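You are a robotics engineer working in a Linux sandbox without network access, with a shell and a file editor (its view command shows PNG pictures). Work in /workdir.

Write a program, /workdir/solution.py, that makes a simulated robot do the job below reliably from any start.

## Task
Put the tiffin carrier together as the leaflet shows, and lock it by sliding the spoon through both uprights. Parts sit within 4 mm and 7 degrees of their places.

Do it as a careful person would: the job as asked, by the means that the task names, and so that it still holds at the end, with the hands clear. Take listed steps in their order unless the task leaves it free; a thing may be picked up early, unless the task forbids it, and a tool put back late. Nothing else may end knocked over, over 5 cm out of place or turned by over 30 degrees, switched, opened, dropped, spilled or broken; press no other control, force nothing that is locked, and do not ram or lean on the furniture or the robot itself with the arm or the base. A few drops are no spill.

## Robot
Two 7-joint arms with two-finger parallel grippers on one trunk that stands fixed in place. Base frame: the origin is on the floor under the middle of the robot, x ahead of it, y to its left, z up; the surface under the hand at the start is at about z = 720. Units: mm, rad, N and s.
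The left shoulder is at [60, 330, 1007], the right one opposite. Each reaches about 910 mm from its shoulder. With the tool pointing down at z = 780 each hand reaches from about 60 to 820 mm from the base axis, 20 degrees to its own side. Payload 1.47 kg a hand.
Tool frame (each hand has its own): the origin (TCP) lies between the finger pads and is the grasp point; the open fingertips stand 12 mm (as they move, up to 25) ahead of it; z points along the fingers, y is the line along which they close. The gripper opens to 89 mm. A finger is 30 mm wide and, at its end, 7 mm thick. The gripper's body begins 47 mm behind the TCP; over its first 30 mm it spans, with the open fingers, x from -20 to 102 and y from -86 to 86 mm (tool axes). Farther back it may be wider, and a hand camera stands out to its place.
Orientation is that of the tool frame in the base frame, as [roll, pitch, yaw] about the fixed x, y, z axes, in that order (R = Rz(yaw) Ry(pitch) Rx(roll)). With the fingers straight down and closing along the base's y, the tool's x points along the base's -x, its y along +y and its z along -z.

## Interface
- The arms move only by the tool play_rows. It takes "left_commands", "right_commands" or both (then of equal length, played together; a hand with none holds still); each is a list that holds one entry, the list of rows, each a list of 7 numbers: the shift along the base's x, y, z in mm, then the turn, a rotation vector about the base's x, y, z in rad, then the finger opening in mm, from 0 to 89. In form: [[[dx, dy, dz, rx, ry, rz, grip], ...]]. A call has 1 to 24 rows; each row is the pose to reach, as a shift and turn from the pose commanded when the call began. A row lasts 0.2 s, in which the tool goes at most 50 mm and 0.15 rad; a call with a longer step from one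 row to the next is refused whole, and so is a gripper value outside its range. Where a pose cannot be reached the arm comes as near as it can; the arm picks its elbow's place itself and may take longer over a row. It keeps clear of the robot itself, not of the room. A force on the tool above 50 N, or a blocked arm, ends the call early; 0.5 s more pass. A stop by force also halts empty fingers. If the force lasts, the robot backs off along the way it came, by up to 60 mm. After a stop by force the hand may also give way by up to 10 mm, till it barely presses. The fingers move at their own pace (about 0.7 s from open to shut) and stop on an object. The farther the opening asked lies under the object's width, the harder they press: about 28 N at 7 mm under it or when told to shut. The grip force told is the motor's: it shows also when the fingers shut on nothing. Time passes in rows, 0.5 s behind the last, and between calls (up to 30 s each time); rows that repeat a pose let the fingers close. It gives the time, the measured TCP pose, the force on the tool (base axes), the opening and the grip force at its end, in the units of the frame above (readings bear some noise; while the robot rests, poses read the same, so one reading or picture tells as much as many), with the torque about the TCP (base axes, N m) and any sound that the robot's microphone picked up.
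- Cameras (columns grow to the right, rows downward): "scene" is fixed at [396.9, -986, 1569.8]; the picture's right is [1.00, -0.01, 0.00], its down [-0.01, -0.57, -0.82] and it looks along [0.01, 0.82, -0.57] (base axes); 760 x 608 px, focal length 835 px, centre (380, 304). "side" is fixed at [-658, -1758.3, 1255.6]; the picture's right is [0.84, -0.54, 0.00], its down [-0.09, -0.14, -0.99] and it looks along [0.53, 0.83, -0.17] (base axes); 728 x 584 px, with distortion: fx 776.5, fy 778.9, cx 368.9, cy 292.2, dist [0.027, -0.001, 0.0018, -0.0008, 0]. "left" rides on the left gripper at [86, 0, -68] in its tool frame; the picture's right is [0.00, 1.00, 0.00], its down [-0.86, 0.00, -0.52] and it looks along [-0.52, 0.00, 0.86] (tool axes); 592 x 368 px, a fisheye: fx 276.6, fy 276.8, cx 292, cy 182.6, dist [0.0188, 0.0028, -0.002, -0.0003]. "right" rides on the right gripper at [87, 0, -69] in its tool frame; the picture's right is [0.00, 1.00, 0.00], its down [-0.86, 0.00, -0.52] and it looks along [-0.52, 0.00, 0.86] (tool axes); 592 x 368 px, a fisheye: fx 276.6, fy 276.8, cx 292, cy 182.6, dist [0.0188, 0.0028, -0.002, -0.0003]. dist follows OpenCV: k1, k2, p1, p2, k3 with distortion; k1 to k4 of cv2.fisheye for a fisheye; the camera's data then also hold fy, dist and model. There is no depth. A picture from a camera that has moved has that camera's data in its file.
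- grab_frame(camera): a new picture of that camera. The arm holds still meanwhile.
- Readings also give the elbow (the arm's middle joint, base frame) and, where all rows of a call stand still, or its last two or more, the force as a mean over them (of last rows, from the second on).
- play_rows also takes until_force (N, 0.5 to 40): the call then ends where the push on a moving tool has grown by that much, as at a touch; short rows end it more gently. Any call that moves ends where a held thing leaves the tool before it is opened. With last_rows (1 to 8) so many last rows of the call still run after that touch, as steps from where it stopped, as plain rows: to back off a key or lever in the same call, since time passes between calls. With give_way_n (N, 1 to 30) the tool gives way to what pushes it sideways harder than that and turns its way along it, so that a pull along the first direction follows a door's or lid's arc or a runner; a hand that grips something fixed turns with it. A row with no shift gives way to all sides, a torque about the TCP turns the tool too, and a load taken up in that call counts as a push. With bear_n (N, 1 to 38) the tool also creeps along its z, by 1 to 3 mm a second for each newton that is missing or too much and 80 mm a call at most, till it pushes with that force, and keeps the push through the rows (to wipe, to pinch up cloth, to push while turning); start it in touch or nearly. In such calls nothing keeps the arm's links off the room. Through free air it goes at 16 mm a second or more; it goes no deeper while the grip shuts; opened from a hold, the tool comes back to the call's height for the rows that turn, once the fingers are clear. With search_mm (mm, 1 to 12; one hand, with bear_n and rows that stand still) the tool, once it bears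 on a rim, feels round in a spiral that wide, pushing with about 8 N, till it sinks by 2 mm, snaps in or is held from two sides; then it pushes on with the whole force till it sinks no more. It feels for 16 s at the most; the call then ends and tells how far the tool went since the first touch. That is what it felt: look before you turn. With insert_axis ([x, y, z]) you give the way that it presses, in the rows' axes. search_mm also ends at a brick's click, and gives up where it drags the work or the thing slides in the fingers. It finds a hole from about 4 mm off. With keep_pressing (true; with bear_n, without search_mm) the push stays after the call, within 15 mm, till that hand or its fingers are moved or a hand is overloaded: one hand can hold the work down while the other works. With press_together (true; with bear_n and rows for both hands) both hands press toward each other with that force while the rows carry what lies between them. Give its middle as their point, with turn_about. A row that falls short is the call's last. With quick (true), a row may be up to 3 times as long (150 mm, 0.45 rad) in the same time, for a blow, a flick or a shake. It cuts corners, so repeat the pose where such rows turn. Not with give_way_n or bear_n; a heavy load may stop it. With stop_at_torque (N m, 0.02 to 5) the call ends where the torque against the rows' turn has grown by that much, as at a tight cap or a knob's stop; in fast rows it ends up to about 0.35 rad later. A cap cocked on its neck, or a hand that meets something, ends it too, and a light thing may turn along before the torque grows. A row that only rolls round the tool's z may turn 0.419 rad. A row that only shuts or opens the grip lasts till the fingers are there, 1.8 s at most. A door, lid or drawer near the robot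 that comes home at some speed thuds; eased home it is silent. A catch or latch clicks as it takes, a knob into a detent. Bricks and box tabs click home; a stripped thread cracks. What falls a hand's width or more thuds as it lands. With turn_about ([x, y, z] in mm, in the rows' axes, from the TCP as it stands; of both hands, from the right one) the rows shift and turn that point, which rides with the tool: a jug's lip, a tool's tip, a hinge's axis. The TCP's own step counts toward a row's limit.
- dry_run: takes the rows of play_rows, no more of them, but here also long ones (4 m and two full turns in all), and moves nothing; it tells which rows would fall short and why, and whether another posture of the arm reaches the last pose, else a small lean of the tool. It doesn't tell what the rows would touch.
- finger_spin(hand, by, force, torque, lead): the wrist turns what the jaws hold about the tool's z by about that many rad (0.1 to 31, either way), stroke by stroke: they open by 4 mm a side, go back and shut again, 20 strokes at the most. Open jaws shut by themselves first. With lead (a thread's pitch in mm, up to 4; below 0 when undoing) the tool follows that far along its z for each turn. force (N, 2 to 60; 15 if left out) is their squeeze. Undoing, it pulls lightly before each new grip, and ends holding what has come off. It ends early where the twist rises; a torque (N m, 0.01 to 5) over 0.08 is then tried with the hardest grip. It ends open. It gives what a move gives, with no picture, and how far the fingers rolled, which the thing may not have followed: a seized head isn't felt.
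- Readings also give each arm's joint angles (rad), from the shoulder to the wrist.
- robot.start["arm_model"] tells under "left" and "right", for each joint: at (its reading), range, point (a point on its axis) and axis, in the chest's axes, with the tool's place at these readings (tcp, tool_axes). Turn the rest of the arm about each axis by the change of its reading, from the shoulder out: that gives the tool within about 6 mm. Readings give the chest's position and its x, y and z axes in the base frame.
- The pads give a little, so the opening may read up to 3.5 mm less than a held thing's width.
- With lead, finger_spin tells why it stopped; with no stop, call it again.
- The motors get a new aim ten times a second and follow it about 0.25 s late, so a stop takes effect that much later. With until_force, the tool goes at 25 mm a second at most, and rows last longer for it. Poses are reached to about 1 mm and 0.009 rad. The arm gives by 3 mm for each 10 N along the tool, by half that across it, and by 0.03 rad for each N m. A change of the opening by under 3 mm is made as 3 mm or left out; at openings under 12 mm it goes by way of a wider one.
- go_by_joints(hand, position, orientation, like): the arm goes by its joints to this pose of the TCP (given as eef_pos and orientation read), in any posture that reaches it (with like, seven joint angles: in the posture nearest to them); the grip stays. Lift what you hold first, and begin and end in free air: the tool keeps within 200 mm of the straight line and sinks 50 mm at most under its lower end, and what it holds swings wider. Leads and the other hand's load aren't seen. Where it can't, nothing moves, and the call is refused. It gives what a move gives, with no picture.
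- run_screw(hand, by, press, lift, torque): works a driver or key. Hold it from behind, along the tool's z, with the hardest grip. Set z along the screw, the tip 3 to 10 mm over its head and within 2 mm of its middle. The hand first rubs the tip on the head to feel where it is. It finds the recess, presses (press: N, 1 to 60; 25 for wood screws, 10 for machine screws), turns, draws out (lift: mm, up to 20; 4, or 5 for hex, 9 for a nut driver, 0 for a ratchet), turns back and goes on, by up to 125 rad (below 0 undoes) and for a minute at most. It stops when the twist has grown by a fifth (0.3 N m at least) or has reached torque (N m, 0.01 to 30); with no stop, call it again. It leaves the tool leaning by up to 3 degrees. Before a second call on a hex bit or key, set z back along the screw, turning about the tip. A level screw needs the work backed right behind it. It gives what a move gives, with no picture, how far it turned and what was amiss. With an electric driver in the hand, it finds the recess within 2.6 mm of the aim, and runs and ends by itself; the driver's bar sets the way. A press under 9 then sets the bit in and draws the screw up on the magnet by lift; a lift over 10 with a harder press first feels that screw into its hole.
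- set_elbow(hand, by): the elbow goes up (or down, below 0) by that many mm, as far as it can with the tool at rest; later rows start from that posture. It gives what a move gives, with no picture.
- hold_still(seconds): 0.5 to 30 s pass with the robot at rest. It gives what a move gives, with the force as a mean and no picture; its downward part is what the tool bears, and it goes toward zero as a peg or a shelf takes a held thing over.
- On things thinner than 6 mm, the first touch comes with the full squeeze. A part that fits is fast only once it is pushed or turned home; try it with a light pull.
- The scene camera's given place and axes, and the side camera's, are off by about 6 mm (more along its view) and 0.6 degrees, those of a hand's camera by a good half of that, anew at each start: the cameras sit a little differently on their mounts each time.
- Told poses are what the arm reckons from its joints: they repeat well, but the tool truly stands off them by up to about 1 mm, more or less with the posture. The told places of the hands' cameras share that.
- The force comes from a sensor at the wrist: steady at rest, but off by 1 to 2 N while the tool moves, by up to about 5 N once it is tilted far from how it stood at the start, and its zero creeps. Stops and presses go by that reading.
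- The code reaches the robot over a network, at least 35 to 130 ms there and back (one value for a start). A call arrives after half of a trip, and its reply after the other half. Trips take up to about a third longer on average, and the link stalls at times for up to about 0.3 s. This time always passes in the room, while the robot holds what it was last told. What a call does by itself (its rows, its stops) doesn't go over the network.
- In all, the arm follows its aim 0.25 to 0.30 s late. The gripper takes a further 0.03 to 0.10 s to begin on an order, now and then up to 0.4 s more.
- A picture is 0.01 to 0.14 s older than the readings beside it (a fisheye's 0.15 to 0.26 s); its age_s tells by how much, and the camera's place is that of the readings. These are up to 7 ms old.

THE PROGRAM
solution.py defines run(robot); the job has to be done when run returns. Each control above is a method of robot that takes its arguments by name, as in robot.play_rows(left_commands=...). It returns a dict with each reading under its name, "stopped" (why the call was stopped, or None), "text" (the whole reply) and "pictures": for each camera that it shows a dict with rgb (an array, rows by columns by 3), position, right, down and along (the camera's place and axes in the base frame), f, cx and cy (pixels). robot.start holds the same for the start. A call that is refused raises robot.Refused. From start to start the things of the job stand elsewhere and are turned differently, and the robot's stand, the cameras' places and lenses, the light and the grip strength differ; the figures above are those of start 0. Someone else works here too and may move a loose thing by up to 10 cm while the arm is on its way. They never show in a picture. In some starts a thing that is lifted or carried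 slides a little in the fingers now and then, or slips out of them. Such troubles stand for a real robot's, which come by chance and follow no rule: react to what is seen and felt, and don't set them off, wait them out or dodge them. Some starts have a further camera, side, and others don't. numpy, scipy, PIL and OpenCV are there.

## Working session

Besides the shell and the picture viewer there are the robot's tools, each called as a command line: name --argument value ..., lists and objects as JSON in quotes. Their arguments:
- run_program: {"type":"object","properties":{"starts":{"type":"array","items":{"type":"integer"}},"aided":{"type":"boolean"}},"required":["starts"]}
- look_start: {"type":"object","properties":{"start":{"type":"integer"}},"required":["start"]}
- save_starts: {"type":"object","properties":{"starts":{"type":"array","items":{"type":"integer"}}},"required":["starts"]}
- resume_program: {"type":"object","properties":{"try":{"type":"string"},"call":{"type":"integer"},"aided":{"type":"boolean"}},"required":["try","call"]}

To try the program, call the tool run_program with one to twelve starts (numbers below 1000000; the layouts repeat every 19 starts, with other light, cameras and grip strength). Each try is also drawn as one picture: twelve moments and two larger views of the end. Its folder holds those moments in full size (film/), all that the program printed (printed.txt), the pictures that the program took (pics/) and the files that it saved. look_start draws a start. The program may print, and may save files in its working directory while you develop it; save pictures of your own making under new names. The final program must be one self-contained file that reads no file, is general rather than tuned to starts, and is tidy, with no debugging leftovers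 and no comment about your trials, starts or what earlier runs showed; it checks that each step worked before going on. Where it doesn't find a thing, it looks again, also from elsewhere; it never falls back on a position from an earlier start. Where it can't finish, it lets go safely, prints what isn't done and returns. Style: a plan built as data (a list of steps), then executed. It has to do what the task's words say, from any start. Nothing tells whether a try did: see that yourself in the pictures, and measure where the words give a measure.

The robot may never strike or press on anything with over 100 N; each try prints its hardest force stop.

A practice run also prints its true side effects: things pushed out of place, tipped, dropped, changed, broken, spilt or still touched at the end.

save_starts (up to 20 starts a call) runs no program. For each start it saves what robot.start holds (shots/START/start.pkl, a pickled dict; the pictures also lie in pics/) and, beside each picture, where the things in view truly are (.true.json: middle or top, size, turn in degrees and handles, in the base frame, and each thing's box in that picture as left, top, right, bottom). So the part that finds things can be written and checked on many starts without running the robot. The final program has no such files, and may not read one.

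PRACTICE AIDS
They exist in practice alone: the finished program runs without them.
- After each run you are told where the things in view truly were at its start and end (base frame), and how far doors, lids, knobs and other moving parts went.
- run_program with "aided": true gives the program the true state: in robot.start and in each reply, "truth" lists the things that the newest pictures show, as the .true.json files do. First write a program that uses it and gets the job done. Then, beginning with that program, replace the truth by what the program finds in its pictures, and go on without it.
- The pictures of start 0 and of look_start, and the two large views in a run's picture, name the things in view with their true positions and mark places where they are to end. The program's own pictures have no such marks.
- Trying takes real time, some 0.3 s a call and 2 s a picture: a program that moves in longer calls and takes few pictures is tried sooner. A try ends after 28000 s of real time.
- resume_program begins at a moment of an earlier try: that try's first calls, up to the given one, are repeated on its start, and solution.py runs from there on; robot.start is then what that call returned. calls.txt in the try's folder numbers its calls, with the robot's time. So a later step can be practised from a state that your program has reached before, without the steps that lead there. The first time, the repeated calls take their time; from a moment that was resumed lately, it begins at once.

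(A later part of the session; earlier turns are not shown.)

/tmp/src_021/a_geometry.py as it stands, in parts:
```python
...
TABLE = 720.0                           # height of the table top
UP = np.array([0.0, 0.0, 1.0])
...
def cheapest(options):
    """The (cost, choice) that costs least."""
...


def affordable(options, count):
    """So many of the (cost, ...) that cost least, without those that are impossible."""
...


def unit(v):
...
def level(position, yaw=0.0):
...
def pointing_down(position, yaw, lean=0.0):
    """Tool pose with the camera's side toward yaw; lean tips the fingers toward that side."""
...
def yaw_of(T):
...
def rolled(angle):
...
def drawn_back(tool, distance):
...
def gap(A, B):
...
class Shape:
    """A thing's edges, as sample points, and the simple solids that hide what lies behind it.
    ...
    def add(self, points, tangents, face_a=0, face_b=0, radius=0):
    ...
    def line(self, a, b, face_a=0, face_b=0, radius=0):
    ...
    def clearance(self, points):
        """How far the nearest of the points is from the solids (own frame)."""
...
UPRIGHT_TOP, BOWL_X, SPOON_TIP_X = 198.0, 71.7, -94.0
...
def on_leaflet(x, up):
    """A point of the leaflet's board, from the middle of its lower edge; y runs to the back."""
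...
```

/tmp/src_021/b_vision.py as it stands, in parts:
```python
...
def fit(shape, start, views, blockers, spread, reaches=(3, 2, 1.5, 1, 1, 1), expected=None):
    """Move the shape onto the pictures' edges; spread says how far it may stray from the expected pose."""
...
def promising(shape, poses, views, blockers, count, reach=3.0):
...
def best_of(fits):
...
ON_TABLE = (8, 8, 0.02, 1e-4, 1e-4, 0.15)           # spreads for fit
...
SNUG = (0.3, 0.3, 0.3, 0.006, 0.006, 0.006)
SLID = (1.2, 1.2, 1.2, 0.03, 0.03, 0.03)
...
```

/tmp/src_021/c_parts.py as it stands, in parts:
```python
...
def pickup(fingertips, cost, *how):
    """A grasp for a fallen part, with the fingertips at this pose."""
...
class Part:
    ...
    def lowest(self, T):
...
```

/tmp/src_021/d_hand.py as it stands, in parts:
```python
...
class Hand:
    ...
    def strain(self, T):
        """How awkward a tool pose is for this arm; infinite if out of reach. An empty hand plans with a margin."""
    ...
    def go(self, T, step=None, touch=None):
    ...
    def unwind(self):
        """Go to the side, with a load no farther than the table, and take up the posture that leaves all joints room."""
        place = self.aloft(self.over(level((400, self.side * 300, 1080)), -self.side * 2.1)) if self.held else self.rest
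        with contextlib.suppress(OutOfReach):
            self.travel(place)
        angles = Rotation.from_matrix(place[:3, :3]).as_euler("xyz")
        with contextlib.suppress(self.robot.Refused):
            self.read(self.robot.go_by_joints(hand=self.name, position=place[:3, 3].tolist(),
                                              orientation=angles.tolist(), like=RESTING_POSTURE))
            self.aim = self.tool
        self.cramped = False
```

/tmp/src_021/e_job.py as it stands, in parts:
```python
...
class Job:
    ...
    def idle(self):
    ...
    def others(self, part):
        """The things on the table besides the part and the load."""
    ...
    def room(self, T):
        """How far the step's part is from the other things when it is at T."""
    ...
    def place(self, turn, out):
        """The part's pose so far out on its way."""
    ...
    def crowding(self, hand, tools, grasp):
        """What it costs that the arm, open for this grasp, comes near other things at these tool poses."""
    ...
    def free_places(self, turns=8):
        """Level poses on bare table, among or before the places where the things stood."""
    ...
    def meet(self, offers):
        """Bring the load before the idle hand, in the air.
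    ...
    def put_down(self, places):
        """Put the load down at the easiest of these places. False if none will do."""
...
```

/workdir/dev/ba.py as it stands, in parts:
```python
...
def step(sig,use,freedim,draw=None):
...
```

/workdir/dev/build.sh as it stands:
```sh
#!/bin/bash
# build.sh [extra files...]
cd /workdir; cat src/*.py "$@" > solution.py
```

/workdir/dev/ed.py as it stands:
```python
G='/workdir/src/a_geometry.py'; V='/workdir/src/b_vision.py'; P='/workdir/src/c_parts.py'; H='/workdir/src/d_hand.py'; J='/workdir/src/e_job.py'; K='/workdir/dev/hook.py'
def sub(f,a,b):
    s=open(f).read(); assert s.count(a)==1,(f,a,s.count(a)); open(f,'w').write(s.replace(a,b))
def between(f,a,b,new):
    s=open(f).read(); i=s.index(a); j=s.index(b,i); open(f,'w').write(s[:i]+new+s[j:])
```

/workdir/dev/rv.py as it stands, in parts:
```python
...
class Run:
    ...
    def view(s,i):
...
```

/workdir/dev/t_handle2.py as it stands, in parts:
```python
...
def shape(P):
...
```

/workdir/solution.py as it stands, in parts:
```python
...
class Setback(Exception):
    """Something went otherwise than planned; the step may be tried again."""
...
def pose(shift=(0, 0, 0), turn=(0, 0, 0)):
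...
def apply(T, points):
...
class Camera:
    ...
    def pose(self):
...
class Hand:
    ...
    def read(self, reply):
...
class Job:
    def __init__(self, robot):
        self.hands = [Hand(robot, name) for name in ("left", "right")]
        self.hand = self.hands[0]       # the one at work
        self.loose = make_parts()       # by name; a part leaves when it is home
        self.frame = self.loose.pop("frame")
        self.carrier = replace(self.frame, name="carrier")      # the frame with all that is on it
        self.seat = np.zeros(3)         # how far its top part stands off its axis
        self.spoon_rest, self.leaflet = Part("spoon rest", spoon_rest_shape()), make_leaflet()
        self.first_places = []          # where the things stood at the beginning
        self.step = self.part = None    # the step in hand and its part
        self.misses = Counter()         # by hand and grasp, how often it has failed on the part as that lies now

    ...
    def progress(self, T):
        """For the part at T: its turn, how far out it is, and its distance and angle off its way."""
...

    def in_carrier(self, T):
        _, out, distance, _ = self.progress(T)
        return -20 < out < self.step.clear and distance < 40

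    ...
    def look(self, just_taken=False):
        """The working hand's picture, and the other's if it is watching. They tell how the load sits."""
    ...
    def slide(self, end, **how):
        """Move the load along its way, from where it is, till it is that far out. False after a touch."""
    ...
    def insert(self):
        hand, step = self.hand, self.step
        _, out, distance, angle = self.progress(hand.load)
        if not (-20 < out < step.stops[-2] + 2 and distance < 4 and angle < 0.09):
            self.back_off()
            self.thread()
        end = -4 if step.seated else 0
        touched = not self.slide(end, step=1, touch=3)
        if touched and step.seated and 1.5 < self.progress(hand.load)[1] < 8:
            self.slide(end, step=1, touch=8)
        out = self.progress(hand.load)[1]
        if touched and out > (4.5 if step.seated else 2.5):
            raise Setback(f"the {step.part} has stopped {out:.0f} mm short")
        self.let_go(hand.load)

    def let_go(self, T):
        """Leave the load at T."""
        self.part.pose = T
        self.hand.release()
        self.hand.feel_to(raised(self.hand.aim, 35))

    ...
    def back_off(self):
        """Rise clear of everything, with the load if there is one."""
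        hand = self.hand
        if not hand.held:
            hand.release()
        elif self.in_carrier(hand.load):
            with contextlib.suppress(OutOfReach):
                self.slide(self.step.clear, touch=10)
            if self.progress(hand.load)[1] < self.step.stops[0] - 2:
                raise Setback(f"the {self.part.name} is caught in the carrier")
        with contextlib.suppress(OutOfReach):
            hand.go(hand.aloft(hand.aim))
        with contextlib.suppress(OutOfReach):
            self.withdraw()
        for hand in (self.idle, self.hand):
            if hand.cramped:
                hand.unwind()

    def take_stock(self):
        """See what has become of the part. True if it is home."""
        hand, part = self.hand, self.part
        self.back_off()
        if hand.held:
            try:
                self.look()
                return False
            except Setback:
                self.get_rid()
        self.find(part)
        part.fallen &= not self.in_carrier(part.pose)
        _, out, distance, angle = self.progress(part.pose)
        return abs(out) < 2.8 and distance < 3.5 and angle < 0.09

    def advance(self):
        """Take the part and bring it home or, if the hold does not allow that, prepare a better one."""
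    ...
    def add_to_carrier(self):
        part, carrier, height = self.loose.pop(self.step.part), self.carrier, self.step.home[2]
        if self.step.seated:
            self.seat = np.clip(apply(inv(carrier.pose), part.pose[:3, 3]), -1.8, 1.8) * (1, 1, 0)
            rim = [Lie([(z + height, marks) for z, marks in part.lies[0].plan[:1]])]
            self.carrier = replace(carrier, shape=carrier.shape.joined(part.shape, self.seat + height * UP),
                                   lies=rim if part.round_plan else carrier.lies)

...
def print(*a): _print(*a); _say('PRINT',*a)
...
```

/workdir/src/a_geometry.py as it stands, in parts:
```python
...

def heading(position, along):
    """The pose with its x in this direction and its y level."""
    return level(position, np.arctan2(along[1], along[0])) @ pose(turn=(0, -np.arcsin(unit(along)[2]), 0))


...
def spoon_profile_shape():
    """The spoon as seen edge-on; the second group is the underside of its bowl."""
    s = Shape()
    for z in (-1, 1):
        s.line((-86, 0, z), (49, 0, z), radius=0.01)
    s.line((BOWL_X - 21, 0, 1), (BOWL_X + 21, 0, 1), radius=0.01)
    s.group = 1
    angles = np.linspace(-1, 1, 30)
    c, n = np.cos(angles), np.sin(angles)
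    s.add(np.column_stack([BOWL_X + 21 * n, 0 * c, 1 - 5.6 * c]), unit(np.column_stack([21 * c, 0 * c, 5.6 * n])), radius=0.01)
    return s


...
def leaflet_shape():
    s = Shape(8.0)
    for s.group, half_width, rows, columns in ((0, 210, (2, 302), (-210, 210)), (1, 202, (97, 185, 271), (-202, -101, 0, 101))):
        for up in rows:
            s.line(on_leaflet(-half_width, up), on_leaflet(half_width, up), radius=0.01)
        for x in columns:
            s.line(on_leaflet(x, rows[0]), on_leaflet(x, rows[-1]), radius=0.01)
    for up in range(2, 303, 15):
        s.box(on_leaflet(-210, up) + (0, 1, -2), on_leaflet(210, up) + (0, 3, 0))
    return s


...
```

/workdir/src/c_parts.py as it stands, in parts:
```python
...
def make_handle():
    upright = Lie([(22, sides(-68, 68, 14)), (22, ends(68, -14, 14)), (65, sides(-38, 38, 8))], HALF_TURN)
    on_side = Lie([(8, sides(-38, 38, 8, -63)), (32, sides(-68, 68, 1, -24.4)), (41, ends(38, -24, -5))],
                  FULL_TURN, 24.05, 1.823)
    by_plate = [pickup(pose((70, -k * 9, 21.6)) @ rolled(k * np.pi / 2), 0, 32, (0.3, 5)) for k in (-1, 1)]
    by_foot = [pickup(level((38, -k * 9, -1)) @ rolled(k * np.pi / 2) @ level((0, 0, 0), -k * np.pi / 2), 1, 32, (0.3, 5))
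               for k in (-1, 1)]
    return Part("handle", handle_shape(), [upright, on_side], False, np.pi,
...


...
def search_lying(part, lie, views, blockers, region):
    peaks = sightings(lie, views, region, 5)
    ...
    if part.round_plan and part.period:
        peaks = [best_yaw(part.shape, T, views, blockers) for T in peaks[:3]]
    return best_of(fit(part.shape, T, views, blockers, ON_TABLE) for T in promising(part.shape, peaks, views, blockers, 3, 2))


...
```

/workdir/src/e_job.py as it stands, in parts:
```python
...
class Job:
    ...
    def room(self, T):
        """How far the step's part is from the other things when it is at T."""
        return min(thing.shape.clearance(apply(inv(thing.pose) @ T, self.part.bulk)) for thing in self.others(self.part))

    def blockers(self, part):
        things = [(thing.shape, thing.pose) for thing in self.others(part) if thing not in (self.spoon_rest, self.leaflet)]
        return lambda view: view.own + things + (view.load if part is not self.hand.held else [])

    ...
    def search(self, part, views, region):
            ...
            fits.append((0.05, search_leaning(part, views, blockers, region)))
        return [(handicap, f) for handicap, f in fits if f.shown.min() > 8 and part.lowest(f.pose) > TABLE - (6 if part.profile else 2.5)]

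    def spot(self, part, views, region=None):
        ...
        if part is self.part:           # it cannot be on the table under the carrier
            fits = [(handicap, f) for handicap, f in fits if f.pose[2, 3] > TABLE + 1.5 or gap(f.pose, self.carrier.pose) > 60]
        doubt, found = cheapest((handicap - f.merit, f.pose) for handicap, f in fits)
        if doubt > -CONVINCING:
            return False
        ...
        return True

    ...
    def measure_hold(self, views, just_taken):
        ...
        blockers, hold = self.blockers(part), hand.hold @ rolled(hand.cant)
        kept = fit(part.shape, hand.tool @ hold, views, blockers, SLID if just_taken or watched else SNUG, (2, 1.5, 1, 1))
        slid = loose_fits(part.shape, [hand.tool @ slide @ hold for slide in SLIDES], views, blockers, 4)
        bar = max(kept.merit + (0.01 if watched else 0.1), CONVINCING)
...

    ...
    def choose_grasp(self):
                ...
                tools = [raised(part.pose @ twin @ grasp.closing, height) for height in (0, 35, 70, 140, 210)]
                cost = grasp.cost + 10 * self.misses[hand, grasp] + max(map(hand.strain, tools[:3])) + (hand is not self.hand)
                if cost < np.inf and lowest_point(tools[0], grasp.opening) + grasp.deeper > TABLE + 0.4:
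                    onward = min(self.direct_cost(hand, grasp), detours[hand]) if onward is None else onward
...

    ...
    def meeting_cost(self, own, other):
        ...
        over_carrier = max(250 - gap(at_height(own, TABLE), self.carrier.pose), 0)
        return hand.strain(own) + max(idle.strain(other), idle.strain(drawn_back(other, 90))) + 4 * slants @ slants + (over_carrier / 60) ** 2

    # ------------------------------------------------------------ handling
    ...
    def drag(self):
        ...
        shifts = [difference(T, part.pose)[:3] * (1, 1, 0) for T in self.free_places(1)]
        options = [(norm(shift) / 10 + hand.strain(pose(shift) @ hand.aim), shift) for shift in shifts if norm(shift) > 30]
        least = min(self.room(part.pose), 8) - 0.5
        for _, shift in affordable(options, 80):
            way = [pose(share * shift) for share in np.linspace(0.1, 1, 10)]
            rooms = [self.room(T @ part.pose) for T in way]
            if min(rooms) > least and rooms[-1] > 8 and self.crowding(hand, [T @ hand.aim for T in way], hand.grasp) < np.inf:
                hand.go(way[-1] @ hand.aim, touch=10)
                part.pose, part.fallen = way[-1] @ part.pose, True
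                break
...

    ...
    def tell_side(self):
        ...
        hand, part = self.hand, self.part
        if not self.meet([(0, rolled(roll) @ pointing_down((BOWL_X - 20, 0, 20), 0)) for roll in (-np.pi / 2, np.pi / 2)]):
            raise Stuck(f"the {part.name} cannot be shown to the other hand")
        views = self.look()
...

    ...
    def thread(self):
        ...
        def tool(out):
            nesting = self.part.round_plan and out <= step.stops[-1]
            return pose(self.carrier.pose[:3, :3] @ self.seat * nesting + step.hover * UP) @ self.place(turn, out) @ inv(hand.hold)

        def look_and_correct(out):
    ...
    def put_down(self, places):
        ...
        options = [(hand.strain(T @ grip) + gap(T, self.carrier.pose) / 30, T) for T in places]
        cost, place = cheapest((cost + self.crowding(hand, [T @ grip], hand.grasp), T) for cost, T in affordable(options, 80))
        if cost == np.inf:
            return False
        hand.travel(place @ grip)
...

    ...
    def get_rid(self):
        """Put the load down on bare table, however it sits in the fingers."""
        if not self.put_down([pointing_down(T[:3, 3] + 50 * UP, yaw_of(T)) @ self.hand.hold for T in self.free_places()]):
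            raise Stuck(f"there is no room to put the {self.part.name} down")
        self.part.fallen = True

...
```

```bash
cd /workdir && cat > /tmp/e4.py <<'EOF'
from ed import *
between(J,'''        end = -4 if step.seated else 0
''','''    def let_go''','''        end, allowance = (-4, 4.5) if step.seated else (0, 2.5)
        touched = not self.slide(end, step=1, touch=3)
        if touched and step.seated and 1.5 < self.way_left() < 8:
            self.slide(end, step=1, touch=8)
        if touched and self.way_left() > allowance:
            self.look()                 # the load may have slid since the last look
            if self.way_left() > allowance:
                raise Setback(f"the {step.part} has stopped {self.way_left():.0f} mm short")
        self.let_go(hand.load)

''')
sub(J,'''    def in_carrier(self, T):''','''    def way_left(self):
        """How far the load is from home."""
        return self.progress(self.hand.load)[1]

    def in_carrier(self, T):''')
sub(J,'if self.progress(hand.load)[1] < self.step.stops[0] - 2:','if self.way_left() < self.step.stops[0] - 2:')
sub(J,'''self.seat = np.clip(apply(inv(carrier.pose), part.pose[:3, 3]), -1.8, 1.8) * (1, 1, 0)''','''self.seat = 0.7 * np.clip(apply(inv(carrier.pose), part.pose[:3, 3]), -2.3, 2.3) * (1, 1, 0)''')
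sub(J,'''# how far its top part stands off its axis''','''# how far its top part stands off its axis, reckoned on the low side''')
sub(J,'distance < 3.5 and angle < 0.09\n\n    def advance','distance < 3.8 and angle < 0.09\n\n    def advance')
EOF
PYTHONPATH=dev:$PYTHONPATH python /tmp/e4.py; dev/build.sh; awk 'length>120{print FILENAME":"FNR": "length}' src/*.py; python - <<'EOF'
import ast,re,collections
s=open('/workdir/solution.py').read(); t=ast.parse(s)
names=collections.Counter(re.findall(r'[A-Za-z_]\w*',s))
for n in ast.walk(t):
    if isinstance(n,(ast.FunctionDef,ast.ClassDef)) and names[n.name]<2: print('unused def',n.name)
    if isinstance(n,ast.Name) and isinstance(n.ctx,ast.Store) and names[n.id]<2: print('unused name',n.id,n.lineno)
    if isinstance(n,ast.Attribute) and isinstance(n.ctx,ast.Store) and names[n.attr]<2: print('unused attr',n.attr)
    if isinstance(n,ast.FunctionDef):
        st={m.id for m in ast.walk(n) if isinstance(m,ast.Name) and isinstance(m.ctx,ast.Store)}|{a.arg for a in n.args.args}
        ld={m.id for m in ast.walk(n) if isinstance(m,ast.Name) and isinstance(m.ctx,ast.Load)}
        if st-ld-{'_','self'}: print('unused local',n.name,st-ld-{'_'})
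EOF
python -m pyflakes --version; python -m pycodestyle --version; python --version
```

```text
src/a_geometry.py:366: 127
src/a_geometry.py:387: 128
src/c_parts.py:122: 122
src/c_parts.py:170: 126
src/d_hand.py:217: 121
src/e_job.py:75: 121
src/e_job.py:78: 123
src/e_job.py:144: 138
src/e_job.py:153: 127
src/e_job.py:242: 122
src/e_job.py:335: 126
src/e_job.py:361: 142
src/e_job.py:407: 123
src/e_job.py:412: 126
src/e_job.py:441: 123
src/e_job.py:504: 131
src/e_job.py:562: 126
src/e_job.py:577: 122
unused def run
unused def __post_init__
Python 3.13.15
python3.13: No module named pyflakes
python3.13: No module named pycodestyle
```

```bash
cd /workdir && cat > /tmp/e5.py <<'EOF'
from ed import *
sub(G,'''    s.add(np.column_stack([BOWL_X + 21 * n, 0 * c, 1 - 5.6 * c]), unit(np.column_stack([21 * c, 0 * c, 5.6 * n])), radius=0.01)
''','''    s.add(np.column_stack([BOWL_X + 21 * n, 0 * c, 1 - 5.6 * c]),
          unit(np.column_stack([21 * c, 0 * c, 5.6 * n])), radius=0.01)
''')
between(G,'''    s = Shape(8.0)
''','''    for up in range(2, 303, 15):''','''    s = Shape(8.0)
    border, panels = (210, (2, 302), (-210, 210)), (202, (97, 185, 271), (-202, -101, 0, 101))
    for group, (half_width, rows, columns) in enumerate((border, panels)):
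        s.group = group
        for up in rows:
            s.line(on_leaflet(-half_width, up), on_leaflet(half_width, up), radius=0.01)
        for x in columns:
            s.line(on_leaflet(x, rows[0]), on_leaflet(x, rows[-1]), radius=0.01)
''')
sub(P,'''    by_foot = [pickup(level((38, -k * 9, -1)) @ rolled(k * np.pi / 2) @ level((0, 0, 0), -k * np.pi / 2), 1, 32, (0.3, 5))
''','''    by_foot = [pickup(pose((38, -k * 9, -1)) @ rolled(k * np.pi / 2) @ turned(-k * np.pi / 2), 1, 32, (0.3, 5))
''')
sub(G,'''def heading(''','''def turned(angle):
    return pose(turn=(0, 0, angle))


def heading(''')
import re
for f in (G,V,P,H,J):
    s=open(f).read(); s2=re.sub(r'level\(\(0, 0, 0\), ([a-z_]+(?:\(near\))?)\)',r'turned(\1)',s); open(f,'w').write(s2)
sub(P,'''    return best_of(fit(part.shape, T, views, blockers, ON_TABLE) for T in promising(part.shape, peaks, views, blockers, 3, 2))
''','''    peaks = promising(part.shape, peaks, views, blockers, 3, 2)
    return best_of(fit(part.shape, T, views, blockers, ON_TABLE) for T in peaks)
''')
sub(H,'''"""Go to the side, with a load no farther than the table, and take up the posture that leaves all joints room."""''','''"""Go aside, with a load only as far as the table, and take up a posture that leaves all joints room."""''')
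sub(J,'''        return min(thing.shape.clearance(apply(inv(thing.pose) @ T, self.part.bulk)) for thing in self.others(self.part))
''','''        points = apply(T, self.part.bulk)
        return min(thing.shape.clearance(apply(inv(thing.pose), points)) for thing in self.others(self.part))
''')
sub(J,'''        things = [(thing.shape, thing.pose) for thing in self.others(part) if thing not in (self.spoon_rest, self.leaflet)]
''','''        """A function that tells what may hide the part in a view."""
        fixtures = (self.spoon_rest, self.leaflet)
        things = [(thing.shape, thing.pose) for thing in self.others(part) if thing not in fixtures]
''')
sub(J,'''        return [(handicap, f) for handicap, f in fits if f.shown.min() > 8 and part.lowest(f.pose) > TABLE - (6 if part.profile else 2.5)]
''','''        floor = TABLE - (6 if part.profile else 2.5)
        return [(handicap, f) for handicap, f in fits if f.shown.min() > 8 and part.lowest(f.pose) > floor]
''')
sub(J,'''            fits = [(handicap, f) for handicap, f in fits if f.pose[2, 3] > TABLE + 1.5 or gap(f.pose, self.carrier.pose) > 60]
''','''            fits = [(handicap, f) for handicap, f in fits
                    if f.pose[2, 3] > TABLE + 1.5 or gap(f.pose, self.carrier.pose) > 60]
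''')
sub(J,'''        kept = fit(part.shape, hand.tool @ hold, views, blockers, SLID if just_taken or watched else SNUG, (2, 1.5, 1, 1))
''','''        spread = SLID if just_taken or watched else SNUG
        kept = fit(part.shape, hand.tool @ hold, views, blockers, spread, (2, 1.5, 1, 1))
''')
sub(J,'''                cost = grasp.cost + 10 * self.misses[hand, grasp] + max(map(hand.strain, tools[:3])) + (hand is not self.hand)
''','''                cost = grasp.cost + max(map(hand.strain, tools[:3]))
                cost += 10 * self.misses[hand, grasp] + (hand is not self.hand)
''')
sub(J,'''        return hand.strain(own) + max(idle.strain(other), idle.strain(drawn_back(other, 90))) + 4 * slants @ slants + (over_carrier / 60) ** 2
''','''        strain = hand.strain(own) + max(idle.strain(other), idle.strain(drawn_back(other, 90)))
        return strain + 4 * slants @ slants + (over_carrier / 60) ** 2
''')
sub(J,'''        options = [(norm(shift) / 10 + hand.strain(pose(shift) @ hand.aim), shift) for shift in shifts if norm(shift) > 30]
''','''        options = [(norm(shift) / 10 + hand.strain(pose(shift) @ hand.aim), shift)
                   for shift in shifts if norm(shift) > 30]
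''')
sub(J,'''            rooms = [self.room(T @ part.pose) for T in way]
            if min(rooms) > least and rooms[-1] > 8 and self.crowding(hand, [T @ hand.aim for T in way], hand.grasp) < np.inf:
                hand.go(way[-1] @ hand.aim, touch=10)
''','''            rooms, tools = [self.room(T @ part.pose) for T in way], [T @ hand.aim for T in way]
            if min(rooms) > least and rooms[-1] > 8 and self.crowding(hand, tools, hand.grasp) < np.inf:
                hand.go(tools[-1], touch=10)
''')
sub(J,'''        if not self.meet([(0, rolled(roll) @ pointing_down((BOWL_X - 20, 0, 20), 0)) for roll in (-np.pi / 2, np.pi / 2)]):
''','''        edge_on = [rolled(roll) @ pointing_down((BOWL_X - 20, 0, 20), 0) for roll in (-np.pi / 2, np.pi / 2)]
        if not self.meet([(0, tool) for tool in edge_on]):
''')
sub(J,'''            return pose(self.carrier.pose[:3, :3] @ self.seat * nesting + step.hover * UP) @ self.place(turn, out) @ inv(hand.hold)
''','''            offset = self.carrier.pose[:3, :3] @ self.seat * nesting + step.hover * UP
            return pose(offset) @ self.place(turn, out) @ inv(hand.hold)
''')
sub(J,'''        cost, place = cheapest((cost + self.crowding(hand, [T @ grip], hand.grasp), T) for cost, T in affordable(options, 80))
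''','''        cost, place = cheapest((cost + self.crowding(hand, [T @ grip], hand.grasp), T)
                               for cost, T in affordable(options, 80))
''')
sub(J,'''        if not self.put_down([pointing_down(T[:3, 3] + 50 * UP, yaw_of(T)) @ self.hand.hold for T in self.free_places()]):
''','''        tools = [pointing_down(T[:3, 3] + 50 * UP, yaw_of(T)) for T in self.free_places()]
        if not self.put_down([tool @ self.hand.hold for tool in tools]):
''')
EOF
PYTHONPATH=dev:$PYTHONPATH python /tmp/e5.py; awk 'length>120{print FILENAME":"FNR": "length}' src/*.py; grep -n "turned\|level((0, 0, 0)" src/*.py; python dev/t_plan.py all 0 9
```

```text
src/a_geometry.py:99:def turned(angle):
src/a_geometry.py:138:    """T shifted by step[:3] and turned about its own origin by step[3:], in base axes."""
src/b_vision.py:237:            cells = np.rint(marks[:, :2] @ turned(yaw)[:2, :2].T / GRID).astype(int) + margin
src/c_parts.py:80:    fallen: bool = False                # whether it may have turned over
src/c_parts.py:93:        return [T @ turned(turn) for turn in turns]
src/c_parts.py:122:    by_foot = [pickup(pose((38, -k * 9, -1)) @ rolled(k * np.pi / 2) @ turned(-k * np.pi / 2), 1, 32, (0.3, 5))
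src/c_parts.py:176:    turns = [T @ turned(yaw) for yaw in np.arange(0, np.pi, 0.06)]
src/d_hand.py:46:        """Whether the load has turned over between the fingers."""
src/d_hand.py:143:            raise Setback(f"the {self.held.name} has turned over in the fingers")
src/e_job.py:208:        hand, blockers, across = self.hand, self.blockers(part), turned(yaw_of(near))
0 [448. 164.] 71 l g0 pick 233/0 in 0 r455 | l g0 pick 475/0 in 1 r450 | l g0 pick 410/0 in 7 r448 | l g0 pick 408/0 in 8 r402 | l g0 pick 566/0 in 0 r418 | l g0 pick 453/3 in 4 r447 lean -0.15 droop r462 post 3 10s
9 [ 557. -148.] -90 l g0 pick 294/0 in 1 r619 | r g0 pick 526/0 in 1 r458 | l g0 pick 503/0 in 8 r614 | r g0 pick 382/0 in 8 r498 | r g2 pick 594/0 in 0 r493 | r g3 pick 595/1 in 1 r474 lean -0.41 droop r481 post 0 10s
```

```bash
cd /workdir && dev/build.sh dev/hook.py && python -c "import ast;ast.parse(open('solution.py').read())"
```

```text
(no output)
```

run_program --starts '[140,141,142,143,144,145,146,147,148,149,150,151]' --aided true

```text
start 140: the program ran to its end; ended at 765 s after 274 calls; force stops 0; side effects: none; picture: runs/022_start140/film.png
truly, at the start (base frame, mm): tiffin frame middle [474.0, 149.0, 819.0], turned 80.0 degrees; deep tiffin tin middle [329.0, 430.0, 751.0], turned -73.0 degrees; medium tiffin tin middle [381.0, -248.0, 746.0], turned 130.0 degrees; shallow tiffin tin middle [557.0, 501.0, 741.0], turned -93.0 degrees; tiffin lid middle [345.0, -50.0, 733.0], turned -65.0 degrees; tiffin handle middle [572.0, -143.0, 756.0], turned -133.0 degrees; tiffin spoon middle [580.0, 301.0, 744.0], turned -90.0 degrees; leaflet middle [763.0, -27.0, 853.0], turned -89.0 degrees
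truly, at the end (base frame, mm): tiffin frame middle [474.0, 149.0, 819.0], turned 80.0 degrees; deep tiffin tin middle [475.0, 149.0, 755.0], turned -100.0 degrees; medium tiffin tin middle [474.0, 150.0, 806.0], turned -100.0 degrees; shallow tiffin tin middle [473.0, 150.0, 847.0], turned -100.0 degrees; tiffin lid middle [450.0, 159.0, 881.0], turned -27.0 degrees; tiffin handle middle [572.0, -143.0, 756.0], turned -133.0 degrees; tiffin spoon middle [580.0, 301.0, 744.0], turned -90.0 degrees
The deep tin is in place.
The medium tin is in place.
Setback: the shallow tin has moved.
The shallow tin is in place.
Setback: the lid has left the fingers.
Setback: the lid has met an upright.
Setback: the lid has left the fingers.
Stopping: the lid cannot be found. Not done: lid, handle, spoon.

start 141: the program ran to its end; ended at 938 s after 376 calls; force stops 0; side effects: none; picture: runs/022_start141/film.png
truly, at the start (base frame, mm): tiffin frame middle [282.0, 151.0, 819.0], turned -178.0 degrees; deep tiffin tin middle [274.0, 359.0, 751.0], turned 74.0 degrees; medium tiffin tin middle [333.0, -172.0, 746.0], turned 148.0 degrees; shallow tiffin tin middle [319.0, 579.0, 741.0], turned 124.0 degrees; tiffin lid middle [385.0, -5.0, 733.0], turned -95.0 degrees; tiffin handle middle [540.0, 104.0, 756.0], turned 97.0 degrees; tiffin spoon middle [530.0, 351.0, 744.0], turned -90.0 degrees
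truly, at the end (base frame, mm): tiffin frame middle [282.0, 151.0, 819.0], turned -178.0 degrees; deep tiffin tin middle [283.0, 150.0, 755.0], turned 1.0 degrees; medium tiffin tin middle [283.0, 151.0, 806.0], turned -178.0 degrees; shallow tiffin tin middle [281.0, 149.0, 847.0], turned 2.0 degrees; tiffin lid middle [281.0, 151.0, 875.0], turned -157.0 degrees; tiffin handle middle [283.0, 150.0, 907.0], turned 2.0 degrees; tiffin spoon middle [300.0, 151.0, 894.0], turned 2.0 degrees
The deep tin is in place.
The medium tin is in place.
The shallow tin is in place.
Setback: the lid has left the fingers.
The lid is in place.
Setback: the handle has left the fingers.
Setback: the handle is not between the fingers.
The handle is in place.
The spoon is in place.

start 142: the program ran to its end; ended at 1061 s after 541 calls; force stops 0; side effects: tiffin spoon is still touched; picture: runs/022_start142/film.png
truly, at the start (base frame, mm): tiffin frame middle [557.0, -148.0, 819.0], turned -90.0 degrees; deep tiffin tin middle [426.0, 137.0, 751.0], turned -147.0 degrees; medium tiffin tin middle [617.0, -327.0, 746.0], turned 62.0 degrees; shallow tiffin tin middle [616.0, 391.0, 741.0], turned -154.0 degrees; tiffin lid middle [413.0, -38.0, 733.0], turned -172.0 degrees; tiffin handle middle [586.0, -4.0, 756.0], turned 57.0 degrees; tiffin spoon middle [630.0, 201.0, 744.0], turned -90.0 degrees; leaflet middle [857.0, -99.0, 853.0], turned -97.0 degrees
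truly, at the end (base frame, mm): tiffin frame middle [557.0, -148.0, 819.0], turned -90.0 degrees; deep tiffin tin middle [558.0, -148.0, 755.0], turned -90.0 degrees; medium tiffin tin middle [558.0, -148.0, 806.0], turned -90.0 degrees; shallow tiffin tin middle [558.0, -149.0, 847.0], turned 90.0 degrees; tiffin lid middle [557.0, -148.0, 875.0], turned 126.0 degrees; tiffin handle middle [558.0, -149.0, 907.0], turned 91.0 degrees; tiffin spoon middle [530.0, -89.0, 1005.0], turned -70.0 degrees; leaflet middle [857.0, -99.0, 853.0], turned -97.0 degrees
Setback: the deep tin has moved.
The deep tin is in place.
The medium tin is in place.
The shallow tin is in place.
Setback: the lid has left the fingers.
Setback: the lid has left the fingers.
The lid is in place.
The handle is in place.
Setback: the spoon has left the fingers.
Setback: the right arm has fallen short.
Setback: the right arm has fallen short.
Setback: the right arm has fallen short.
Setback: the right arm has fallen short.
Setback: the right arm has fallen short.
Setback: the right arm has fallen short.
Setback: the right arm has fallen short.
Setback: the right arm has fallen short.
Setback: the right arm has fallen short.
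Setback: the right arm has fallen short.
Setback: the right arm has fallen short.
Setback: the right arm has fallen short.
Setback: the right arm has fallen short.
Setback: the right arm has fallen short.
Setback: the right arm has fallen short.
Setback: the right arm has fallen short.
Setback: the right arm has fallen short.
Setback: the right arm has fallen short.
Setback: the right arm has fallen short.
Setback: the right arm has fallen short.
Setback: the right arm has fallen short.
Setback: the right arm has fallen short.
Setback: the right arm has fallen short.
Setback: the right arm has fallen short.
Setback: the right arm has fallen short.
Setback: the right arm has fallen short.
Setback: the right arm has fallen short.
Setback: the right arm has fallen short.
Stopping: the spoon would not go home. Not done: spoon.
The hands are not clear: the right arm has fallen short.

start 143: the program ran to its end; ended at 752 s after 315 calls; force stops 0; side effects: none; picture: runs/022_start143/film.png
truly, at the start (base frame, mm): tiffin frame middle [427.0, 144.0, 819.0], turned -13.0 degrees; deep tiffin tin middle [397.0, 338.0, 751.0], turned -89.0 degrees; medium tiffin tin middle [423.0, -200.0, 746.0], turned -176.0 degrees; shallow tiffin tin middle [533.0, 365.0, 741.0], turned 101.0 degrees; tiffin lid middle [474.0, -50.0, 733.0], turned 178.0 degrees; tiffin handle middle [608.0, -56.0, 756.0], turned 66.0 degrees; tiffin spoon middle [630.0, 251.0, 744.0], turned -90.0 degrees; leaflet middle [811.0, -75.0, 853.0], turned -81.0 degrees
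truly, at the end (base frame, mm): tiffin frame middle [428.0, 145.0, 819.0], turned -11.0 degrees; deep tiffin tin middle [429.0, 145.0, 755.0], turned -11.0 degrees; medium tiffin tin middle [429.0, 145.0, 806.0], turned -11.0 degrees; shallow tiffin tin middle [430.0, 145.0, 847.0], turned -12.0 degrees; tiffin lid middle [430.0, 145.0, 875.0], turned 103.0 degrees; tiffin handle middle [428.0, 144.0, 907.0], turned 169.0 degrees; tiffin spoon middle [412.0, 148.0, 894.0], turned 169.0 degrees
The deep tin is in place.
The medium tin is in place.
The shallow tin is in place.
The lid is in place.
Setback: the handle has left the fingers.
The handle is in place.
The spoon is in place.

start 144: the program ran to its end; ended at 702 s after 299 calls; force stops 0; side effects: none; picture: runs/022_start144/film.png
truly, at the start (base frame, mm): tiffin frame middle [457.0, 68.0, 819.0], turned 52.0 degrees; deep tiffin tin middle [473.0, 238.0, 751.0], turned -16.0 degrees; medium tiffin tin middle [485.0, -312.0, 746.0], turned -69.0 degrees; shallow tiffin tin middle [462.0, 530.0, 741.0], turned 69.0 degrees; tiffin lid middle [447.0, -118.0, 733.0], turned -134.0 degrees; tiffin handle middle [626.0, 26.0, 756.0], turned 95.0 degrees; tiffin spoon middle [630.0, 251.0, 744.0], turned -90.0 degrees; leaflet middle [840.0, -74.0, 853.0], turned -92.0 degrees
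truly, at the end (base frame, mm): tiffin frame middle [457.0, 69.0, 819.0], turned 53.0 degrees; deep tiffin tin middle [458.0, 70.0, 755.0], turned 52.0 degrees; medium tiffin tin middle [457.0, 71.0, 806.0], turned -127.0 degrees; shallow tiffin tin middle [457.0, 70.0, 847.0], turned -127.0 degrees; tiffin lid middle [456.0, 70.0, 875.0], turned 115.0 degrees; tiffin handle middle [456.0, 69.0, 907.0], turned 53.0 degrees; tiffin spoon middle [467.0, 83.0, 894.0], turned 52.0 degrees
The deep tin is in place.
Setback: the medium tin is not between the fingers.
The medium tin is in place.
The shallow tin is in place.
The lid is in place.
The handle is in place.
The spoon is in place.

start 145: the program ran to its end; ended at 652 s after 280 calls; force stops 0; side effects: none; picture: runs/022_start145/film.png
truly, at the start (base frame, mm): tiffin frame middle [404.0, 98.0, 819.0], turned 109.0 degrees; deep tiffin tin middle [393.0, 277.0, 751.0], turned 165.0 degrees; medium tiffin tin middle [435.0, -281.0, 746.0], turned -42.0 degrees; shallow tiffin tin middle [440.0, 533.0, 741.0], turned 52.0 degrees; tiffin lid middle [369.0, -66.0, 733.0], turned 123.0 degrees; tiffin handle middle [630.0, 57.0, 756.0], turned 139.0 degrees; tiffin spoon middle [580.0, 251.0, 744.0], turned -90.0 degrees; leaflet middle [715.0, -272.0, 853.0], turned -84.0 degrees
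truly, at the end (base frame, mm): tiffin frame middle [404.0, 98.0, 819.0], turned 109.0 degrees; deep tiffin tin middle [405.0, 98.0, 755.0], turned 109.0 degrees; medium tiffin tin middle [405.0, 98.0, 806.0], turned -71.0 degrees; shallow tiffin tin middle [404.0, 98.0, 847.0], turned -71.0 degrees; tiffin lid middle [404.0, 98.0, 875.0], turned -9.0 degrees; tiffin handle middle [404.0, 98.0, 907.0], turned 109.0 degrees; tiffin spoon middle [399.0, 114.0, 894.0], turned 109.0 degrees
The deep tin is in place.
The medium tin is in place.
The shallow tin is in place.
The lid is in place.
The handle is in place.
The spoon is in place.

start 146: the program ran to its end; ended at 821 s after 301 calls; force stops 0; side effects: tiffin handle on the floor; tiffin handle is still touched; picture: runs/022_start146/film.png
truly, at the start (base frame, mm): tiffin frame middle [492.0, 95.0, 819.0], turned 65.0 degrees; deep tiffin tin middle [393.0, 281.0, 751.0], turned -3.0 degrees; medium tiffin tin middle [330.0, -250.0, 746.0], turned -80.0 degrees; shallow tiffin tin middle [554.0, 495.0, 741.0], turned -67.0 degrees; tiffin lid middle [349.0, -88.0, 733.0], turned 112.0 degrees; tiffin handle middle [551.0, -69.0, 756.0], turned -116.0 degrees; tiffin spoon middle [580.0, 301.0, 744.0], turned -90.0 degrees; leaflet middle [806.0, -129.0, 853.0], turned -98.0 degrees
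truly, at the end (base frame, mm): tiffin frame middle [493.0, 94.0, 819.0], turned 65.0 degrees; deep tiffin tin middle [493.0, 95.0, 755.0], turned -115.0 degrees; medium tiffin tin middle [495.0, 95.0, 806.0], turned 65.0 degrees; shallow tiffin tin middle [494.0, 95.0, 847.0], turned -115.0 degrees; tiffin lid middle [494.0, 94.0, 875.0], turned 117.0 degrees; tiffin handle middle [187.0, -31.0, 95.0], turned -24.0 degrees; tiffin spoon middle [580.0, 301.0, 744.0], turned -90.0 degrees
The deep tin is in place.
Setback: the medium tin has moved.
The medium tin is in place.
The shallow tin is in place.
The lid is in place.
Setback: the handle has left the fingers.
Setback: the handle has left the fingers.
Stopping: the handle cannot be found. Not done: handle, spoon.

start 147: the program ran to its end; ended at 644 s after 276 calls; force stops 0; side effects: none; picture: runs/022_start147/film.png
truly, at the start (base frame, mm): tiffin frame middle [372.0, 110.0, 819.0], turned 30.0 degrees; deep tiffin tin middle [324.0, 428.0, 751.0], turned -85.0 degrees; medium tiffin tin middle [481.0, -301.0, 746.0], turned 44.0 degrees; shallow tiffin tin middle [607.0, 425.0, 741.0], turned 179.0 degrees; tiffin lid middle [402.0, -74.0, 733.0], turned -61.0 degrees; tiffin handle middle [570.0, 75.0, 756.0], turned -11.0 degrees; tiffin spoon middle [580.0, 251.0, 744.0], turned -90.0 degrees
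truly, at the end (base frame, mm): tiffin frame middle [372.0, 110.0, 819.0], turned 30.0 degrees; deep tiffin tin middle [373.0, 109.0, 755.0], turned -150.0 degrees; medium tiffin tin middle [373.0, 109.0, 806.0], turned 30.0 degrees; shallow tiffin tin middle [373.0, 109.0, 847.0], turned -150.0 degrees; tiffin lid middle [373.0, 108.0, 875.0], turned -90.0 degrees; tiffin handle middle [372.0, 109.0, 907.0], turned 30.0 degrees; tiffin spoon middle [388.0, 119.0, 894.0], turned 30.0 degrees
The deep tin is in place.
The medium tin is in place.
The shallow tin is in place.
The lid is in place.
The handle is in place.
The spoon is in place.

start 148: the program ran to its end; ended at 777 s after 340 calls; force stops 0; side effects: none; picture: runs/022_start148/film.png
truly, at the start (base frame, mm): tiffin frame middle [304.0, 20.0, 819.0], turned 55.0 degrees; deep tiffin tin middle [310.0, 226.0, 751.0], turned -17.0 degrees; medium tiffin tin middle [536.0, -300.0, 746.0], turned 96.0 degrees; shallow tiffin tin middle [568.0, 404.0, 741.0], turned -49.0 degrees; tiffin lid middle [357.0, -195.0, 733.0], turned 8.0 degrees; tiffin handle middle [477.0, -42.0, 756.0], turned -99.0 degrees; tiffin spoon middle [530.0, 201.0, 744.0], turned -90.0 degrees; leaflet middle [741.0, -165.0, 853.0], turned -83.0 degrees
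truly, at the end (base frame, mm): tiffin frame middle [304.0, 20.0, 819.0], turned 54.0 degrees; deep tiffin tin middle [304.0, 20.0, 755.0], turned 54.0 degrees; medium tiffin tin middle [305.0, 20.0, 806.0], turned 54.0 degrees; shallow tiffin tin middle [304.0, 20.0, 847.0], turned -126.0 degrees; tiffin lid middle [304.0, 21.0, 875.0], turned 8.0 degrees; tiffin handle middle [304.0, 20.0, 907.0], turned -125.0 degrees; tiffin spoon middle [314.0, 35.0, 894.0], turned 54.0 degrees
Setback: the deep tin has left the fingers.
The deep tin is in place.
The medium tin is in place.
The shallow tin is in place.
Setback: the lid has left the fingers.
The lid is in place.
The handle is in place.
The spoon is in place.

start 149: the program ran to its end; ended at 648 s after 275 calls; force stops 0; side effects: none; picture: runs/022_start149/film.png
truly, at the start (base frame, mm): tiffin frame middle [415.0, 8.0, 819.0], turned -47.0 degrees; deep tiffin tin middle [404.0, 190.0, 751.0], turned -106.0 degrees; medium tiffin tin middle [358.0, -387.0, 746.0], turned 174.0 degrees; shallow tiffin tin middle [386.0, 443.0, 741.0], turned 73.0 degrees; tiffin lid middle [349.0, -157.0, 733.0], turned 29.0 degrees; tiffin handle middle [504.0, -159.0, 756.0], turned 0.0 degrees; tiffin spoon middle [530.0, 201.0, 744.0], turned -90.0 degrees; leaflet middle [708.0, -286.0, 853.0], turned -85.0 degrees
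truly, at the end (base frame, mm): tiffin frame middle [415.0, 8.0, 819.0], turned -46.0 degrees; deep tiffin tin middle [416.0, 8.0, 755.0], turned -46.0 degrees; medium tiffin tin middle [415.0, 7.0, 806.0], turned 133.0 degrees; shallow tiffin tin middle [415.0, 7.0, 847.0], turned -46.0 degrees; tiffin lid middle [415.0, 7.0, 875.0], turned -78.0 degrees; tiffin handle middle [415.0, 8.0, 907.0], turned -46.0 degrees; tiffin spoon middle [427.0, -5.0, 894.0], turned -46.0 degrees
The deep tin is in place.
The medium tin is in place.
The shallow tin is in place.
The lid is in place.
The handle is in place.
The spoon is in place.

start 150: the program ran to its end; ended at 703 s after 352 calls; force stops 0; side effects: none; picture: runs/022_start150/film.png
truly, at the start (base frame, mm): tiffin frame middle [352.0, 105.0, 819.0], turned 40.0 degrees; deep tiffin tin middle [312.0, 280.0, 751.0], turned -37.0 degrees; medium tiffin tin middle [302.0, -190.0, 746.0], turned 168.0 degrees; shallow tiffin tin middle [482.0, 478.0, 741.0], turned -177.0 degrees; tiffin lid middle [356.0, -47.0, 733.0], turned -93.0 degrees; tiffin handle middle [496.0, 68.0, 756.0], turned -66.0 degrees; tiffin spoon middle [530.0, 301.0, 744.0], turned -90.0 degrees; leaflet middle [706.0, -199.0, 853.0], turned -88.0 degrees
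truly, at the end (base frame, mm): tiffin frame middle [352.0, 105.0, 819.0], turned 40.0 degrees; deep tiffin tin middle [353.0, 105.0, 755.0], turned 39.0 degrees; medium tiffin tin middle [353.0, 105.0, 806.0], turned -141.0 degrees; shallow tiffin tin middle [353.0, 105.0, 847.0], turned 39.0 degrees; tiffin lid middle [353.0, 105.0, 875.0], turned -107.0 degrees; tiffin handle middle [447.0, 137.0, 756.0], turned -66.0 degrees; tiffin spoon middle [530.0, 301.0, 744.0], turned -90.0 degrees
The deep tin is in place.
The medium tin is in place.
The shallow tin is in place.
Setback: the lid has left the fingers.
The lid is in place.
Setback: the handle has moved.
Setback: the handle cannot be reached.
Setback: the handle cannot be reached.
Setback: the handle cannot be reached.
Setback: the handle cannot be reached.
Setback: the handle cannot be reached.
Setback: the handle cannot be reached.
Setback: the handle cannot be reached.
Setback: the handle cannot be reached.
Setback: the handle cannot be reached.
Setback: the handle cannot be reached.
Setback: the handle cannot be reached.
Setback: the handle cannot be reached.
Setback: the handle cannot be reached.
Setback: the handle cannot be reached.
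Setback: the handle cannot be reached.
Setback: the handle cannot be reached.
Setback: the handle cannot be reached.
Setback: the handle cannot be reached.
Setback: the handle cannot be reached.
Setback: the handle cannot be reached.
Setback: the handle cannot be reached.
Setback: the handle cannot be reached.
Setback: the handle cannot be reached.
Setback: the handle cannot be reached.
Setback: the handle cannot be reached.
Setback: the handle cannot be reached.
Setback: the handle cannot be reached.
Setback: the handle cannot be reached.
Setback: the handle cannot be reached.
Stopping: the handle would not go home. Not done: handle, spoon.

start 151: the program ran to its end; ended at 2322 s after 986 calls; force stops 0; side effects: none; picture: runs/022_start151/film.png
truly, at the start (base frame, mm): tiffin frame middle [486.0, 43.0, 819.0], turned -8.0 degrees; deep tiffin tin middle [451.0, 249.0, 751.0], turned 116.0 degrees; medium tiffin tin middle [460.0, -373.0, 746.0], turned -7.0 degrees; shallow tiffin tin middle [502.0, 448.0, 741.0], turned -44.0 degrees; tiffin lid middle [338.0, -128.0, 733.0], turned -128.0 degrees; tiffin handle middle [488.0, -146.0, 756.0], turned -129.0 degrees; tiffin spoon middle [580.0, 251.0, 744.0], turned -90.0 degrees
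truly, at the end (base frame, mm): tiffin frame middle [443.0, 100.0, 819.0], turned -6.0 degrees; deep tiffin tin middle [444.0, 100.0, 755.0], turned -5.0 degrees; medium tiffin tin middle [444.0, 102.0, 806.0], turned 174.0 degrees; shallow tiffin tin middle [445.0, 102.0, 847.0], turned 174.0 degrees; tiffin lid middle [338.0, -128.0, 733.0], turned -128.0 degrees; tiffin handle middle [488.0, -146.0, 756.0], turned -129.0 degrees; tiffin spoon middle [580.0, 251.0, 744.0], turned -90.0 degrees
The deep tin is in place.
The medium tin is in place.
Setback: the shallow tin is not where it was.
Setback: the shallow tin is not between the fingers.
Setback: the shallow tin is not between the fingers.
Setback: the shallow tin is not between the fingers.
Setback: the shallow tin has met an upright.
Setback: the shallow tin has met an upright.
Setback: the shallow tin has met an upright.
Setback: the shallow tin has met an upright.
Setback: the carrier is not where it was.
Setback: the shallow tin has met an upright.
Setback: the shallow tin has met an upright.
Stopping: the shallow tin would not go home. Not done: shallow tin, lid, handle, spoon.
```

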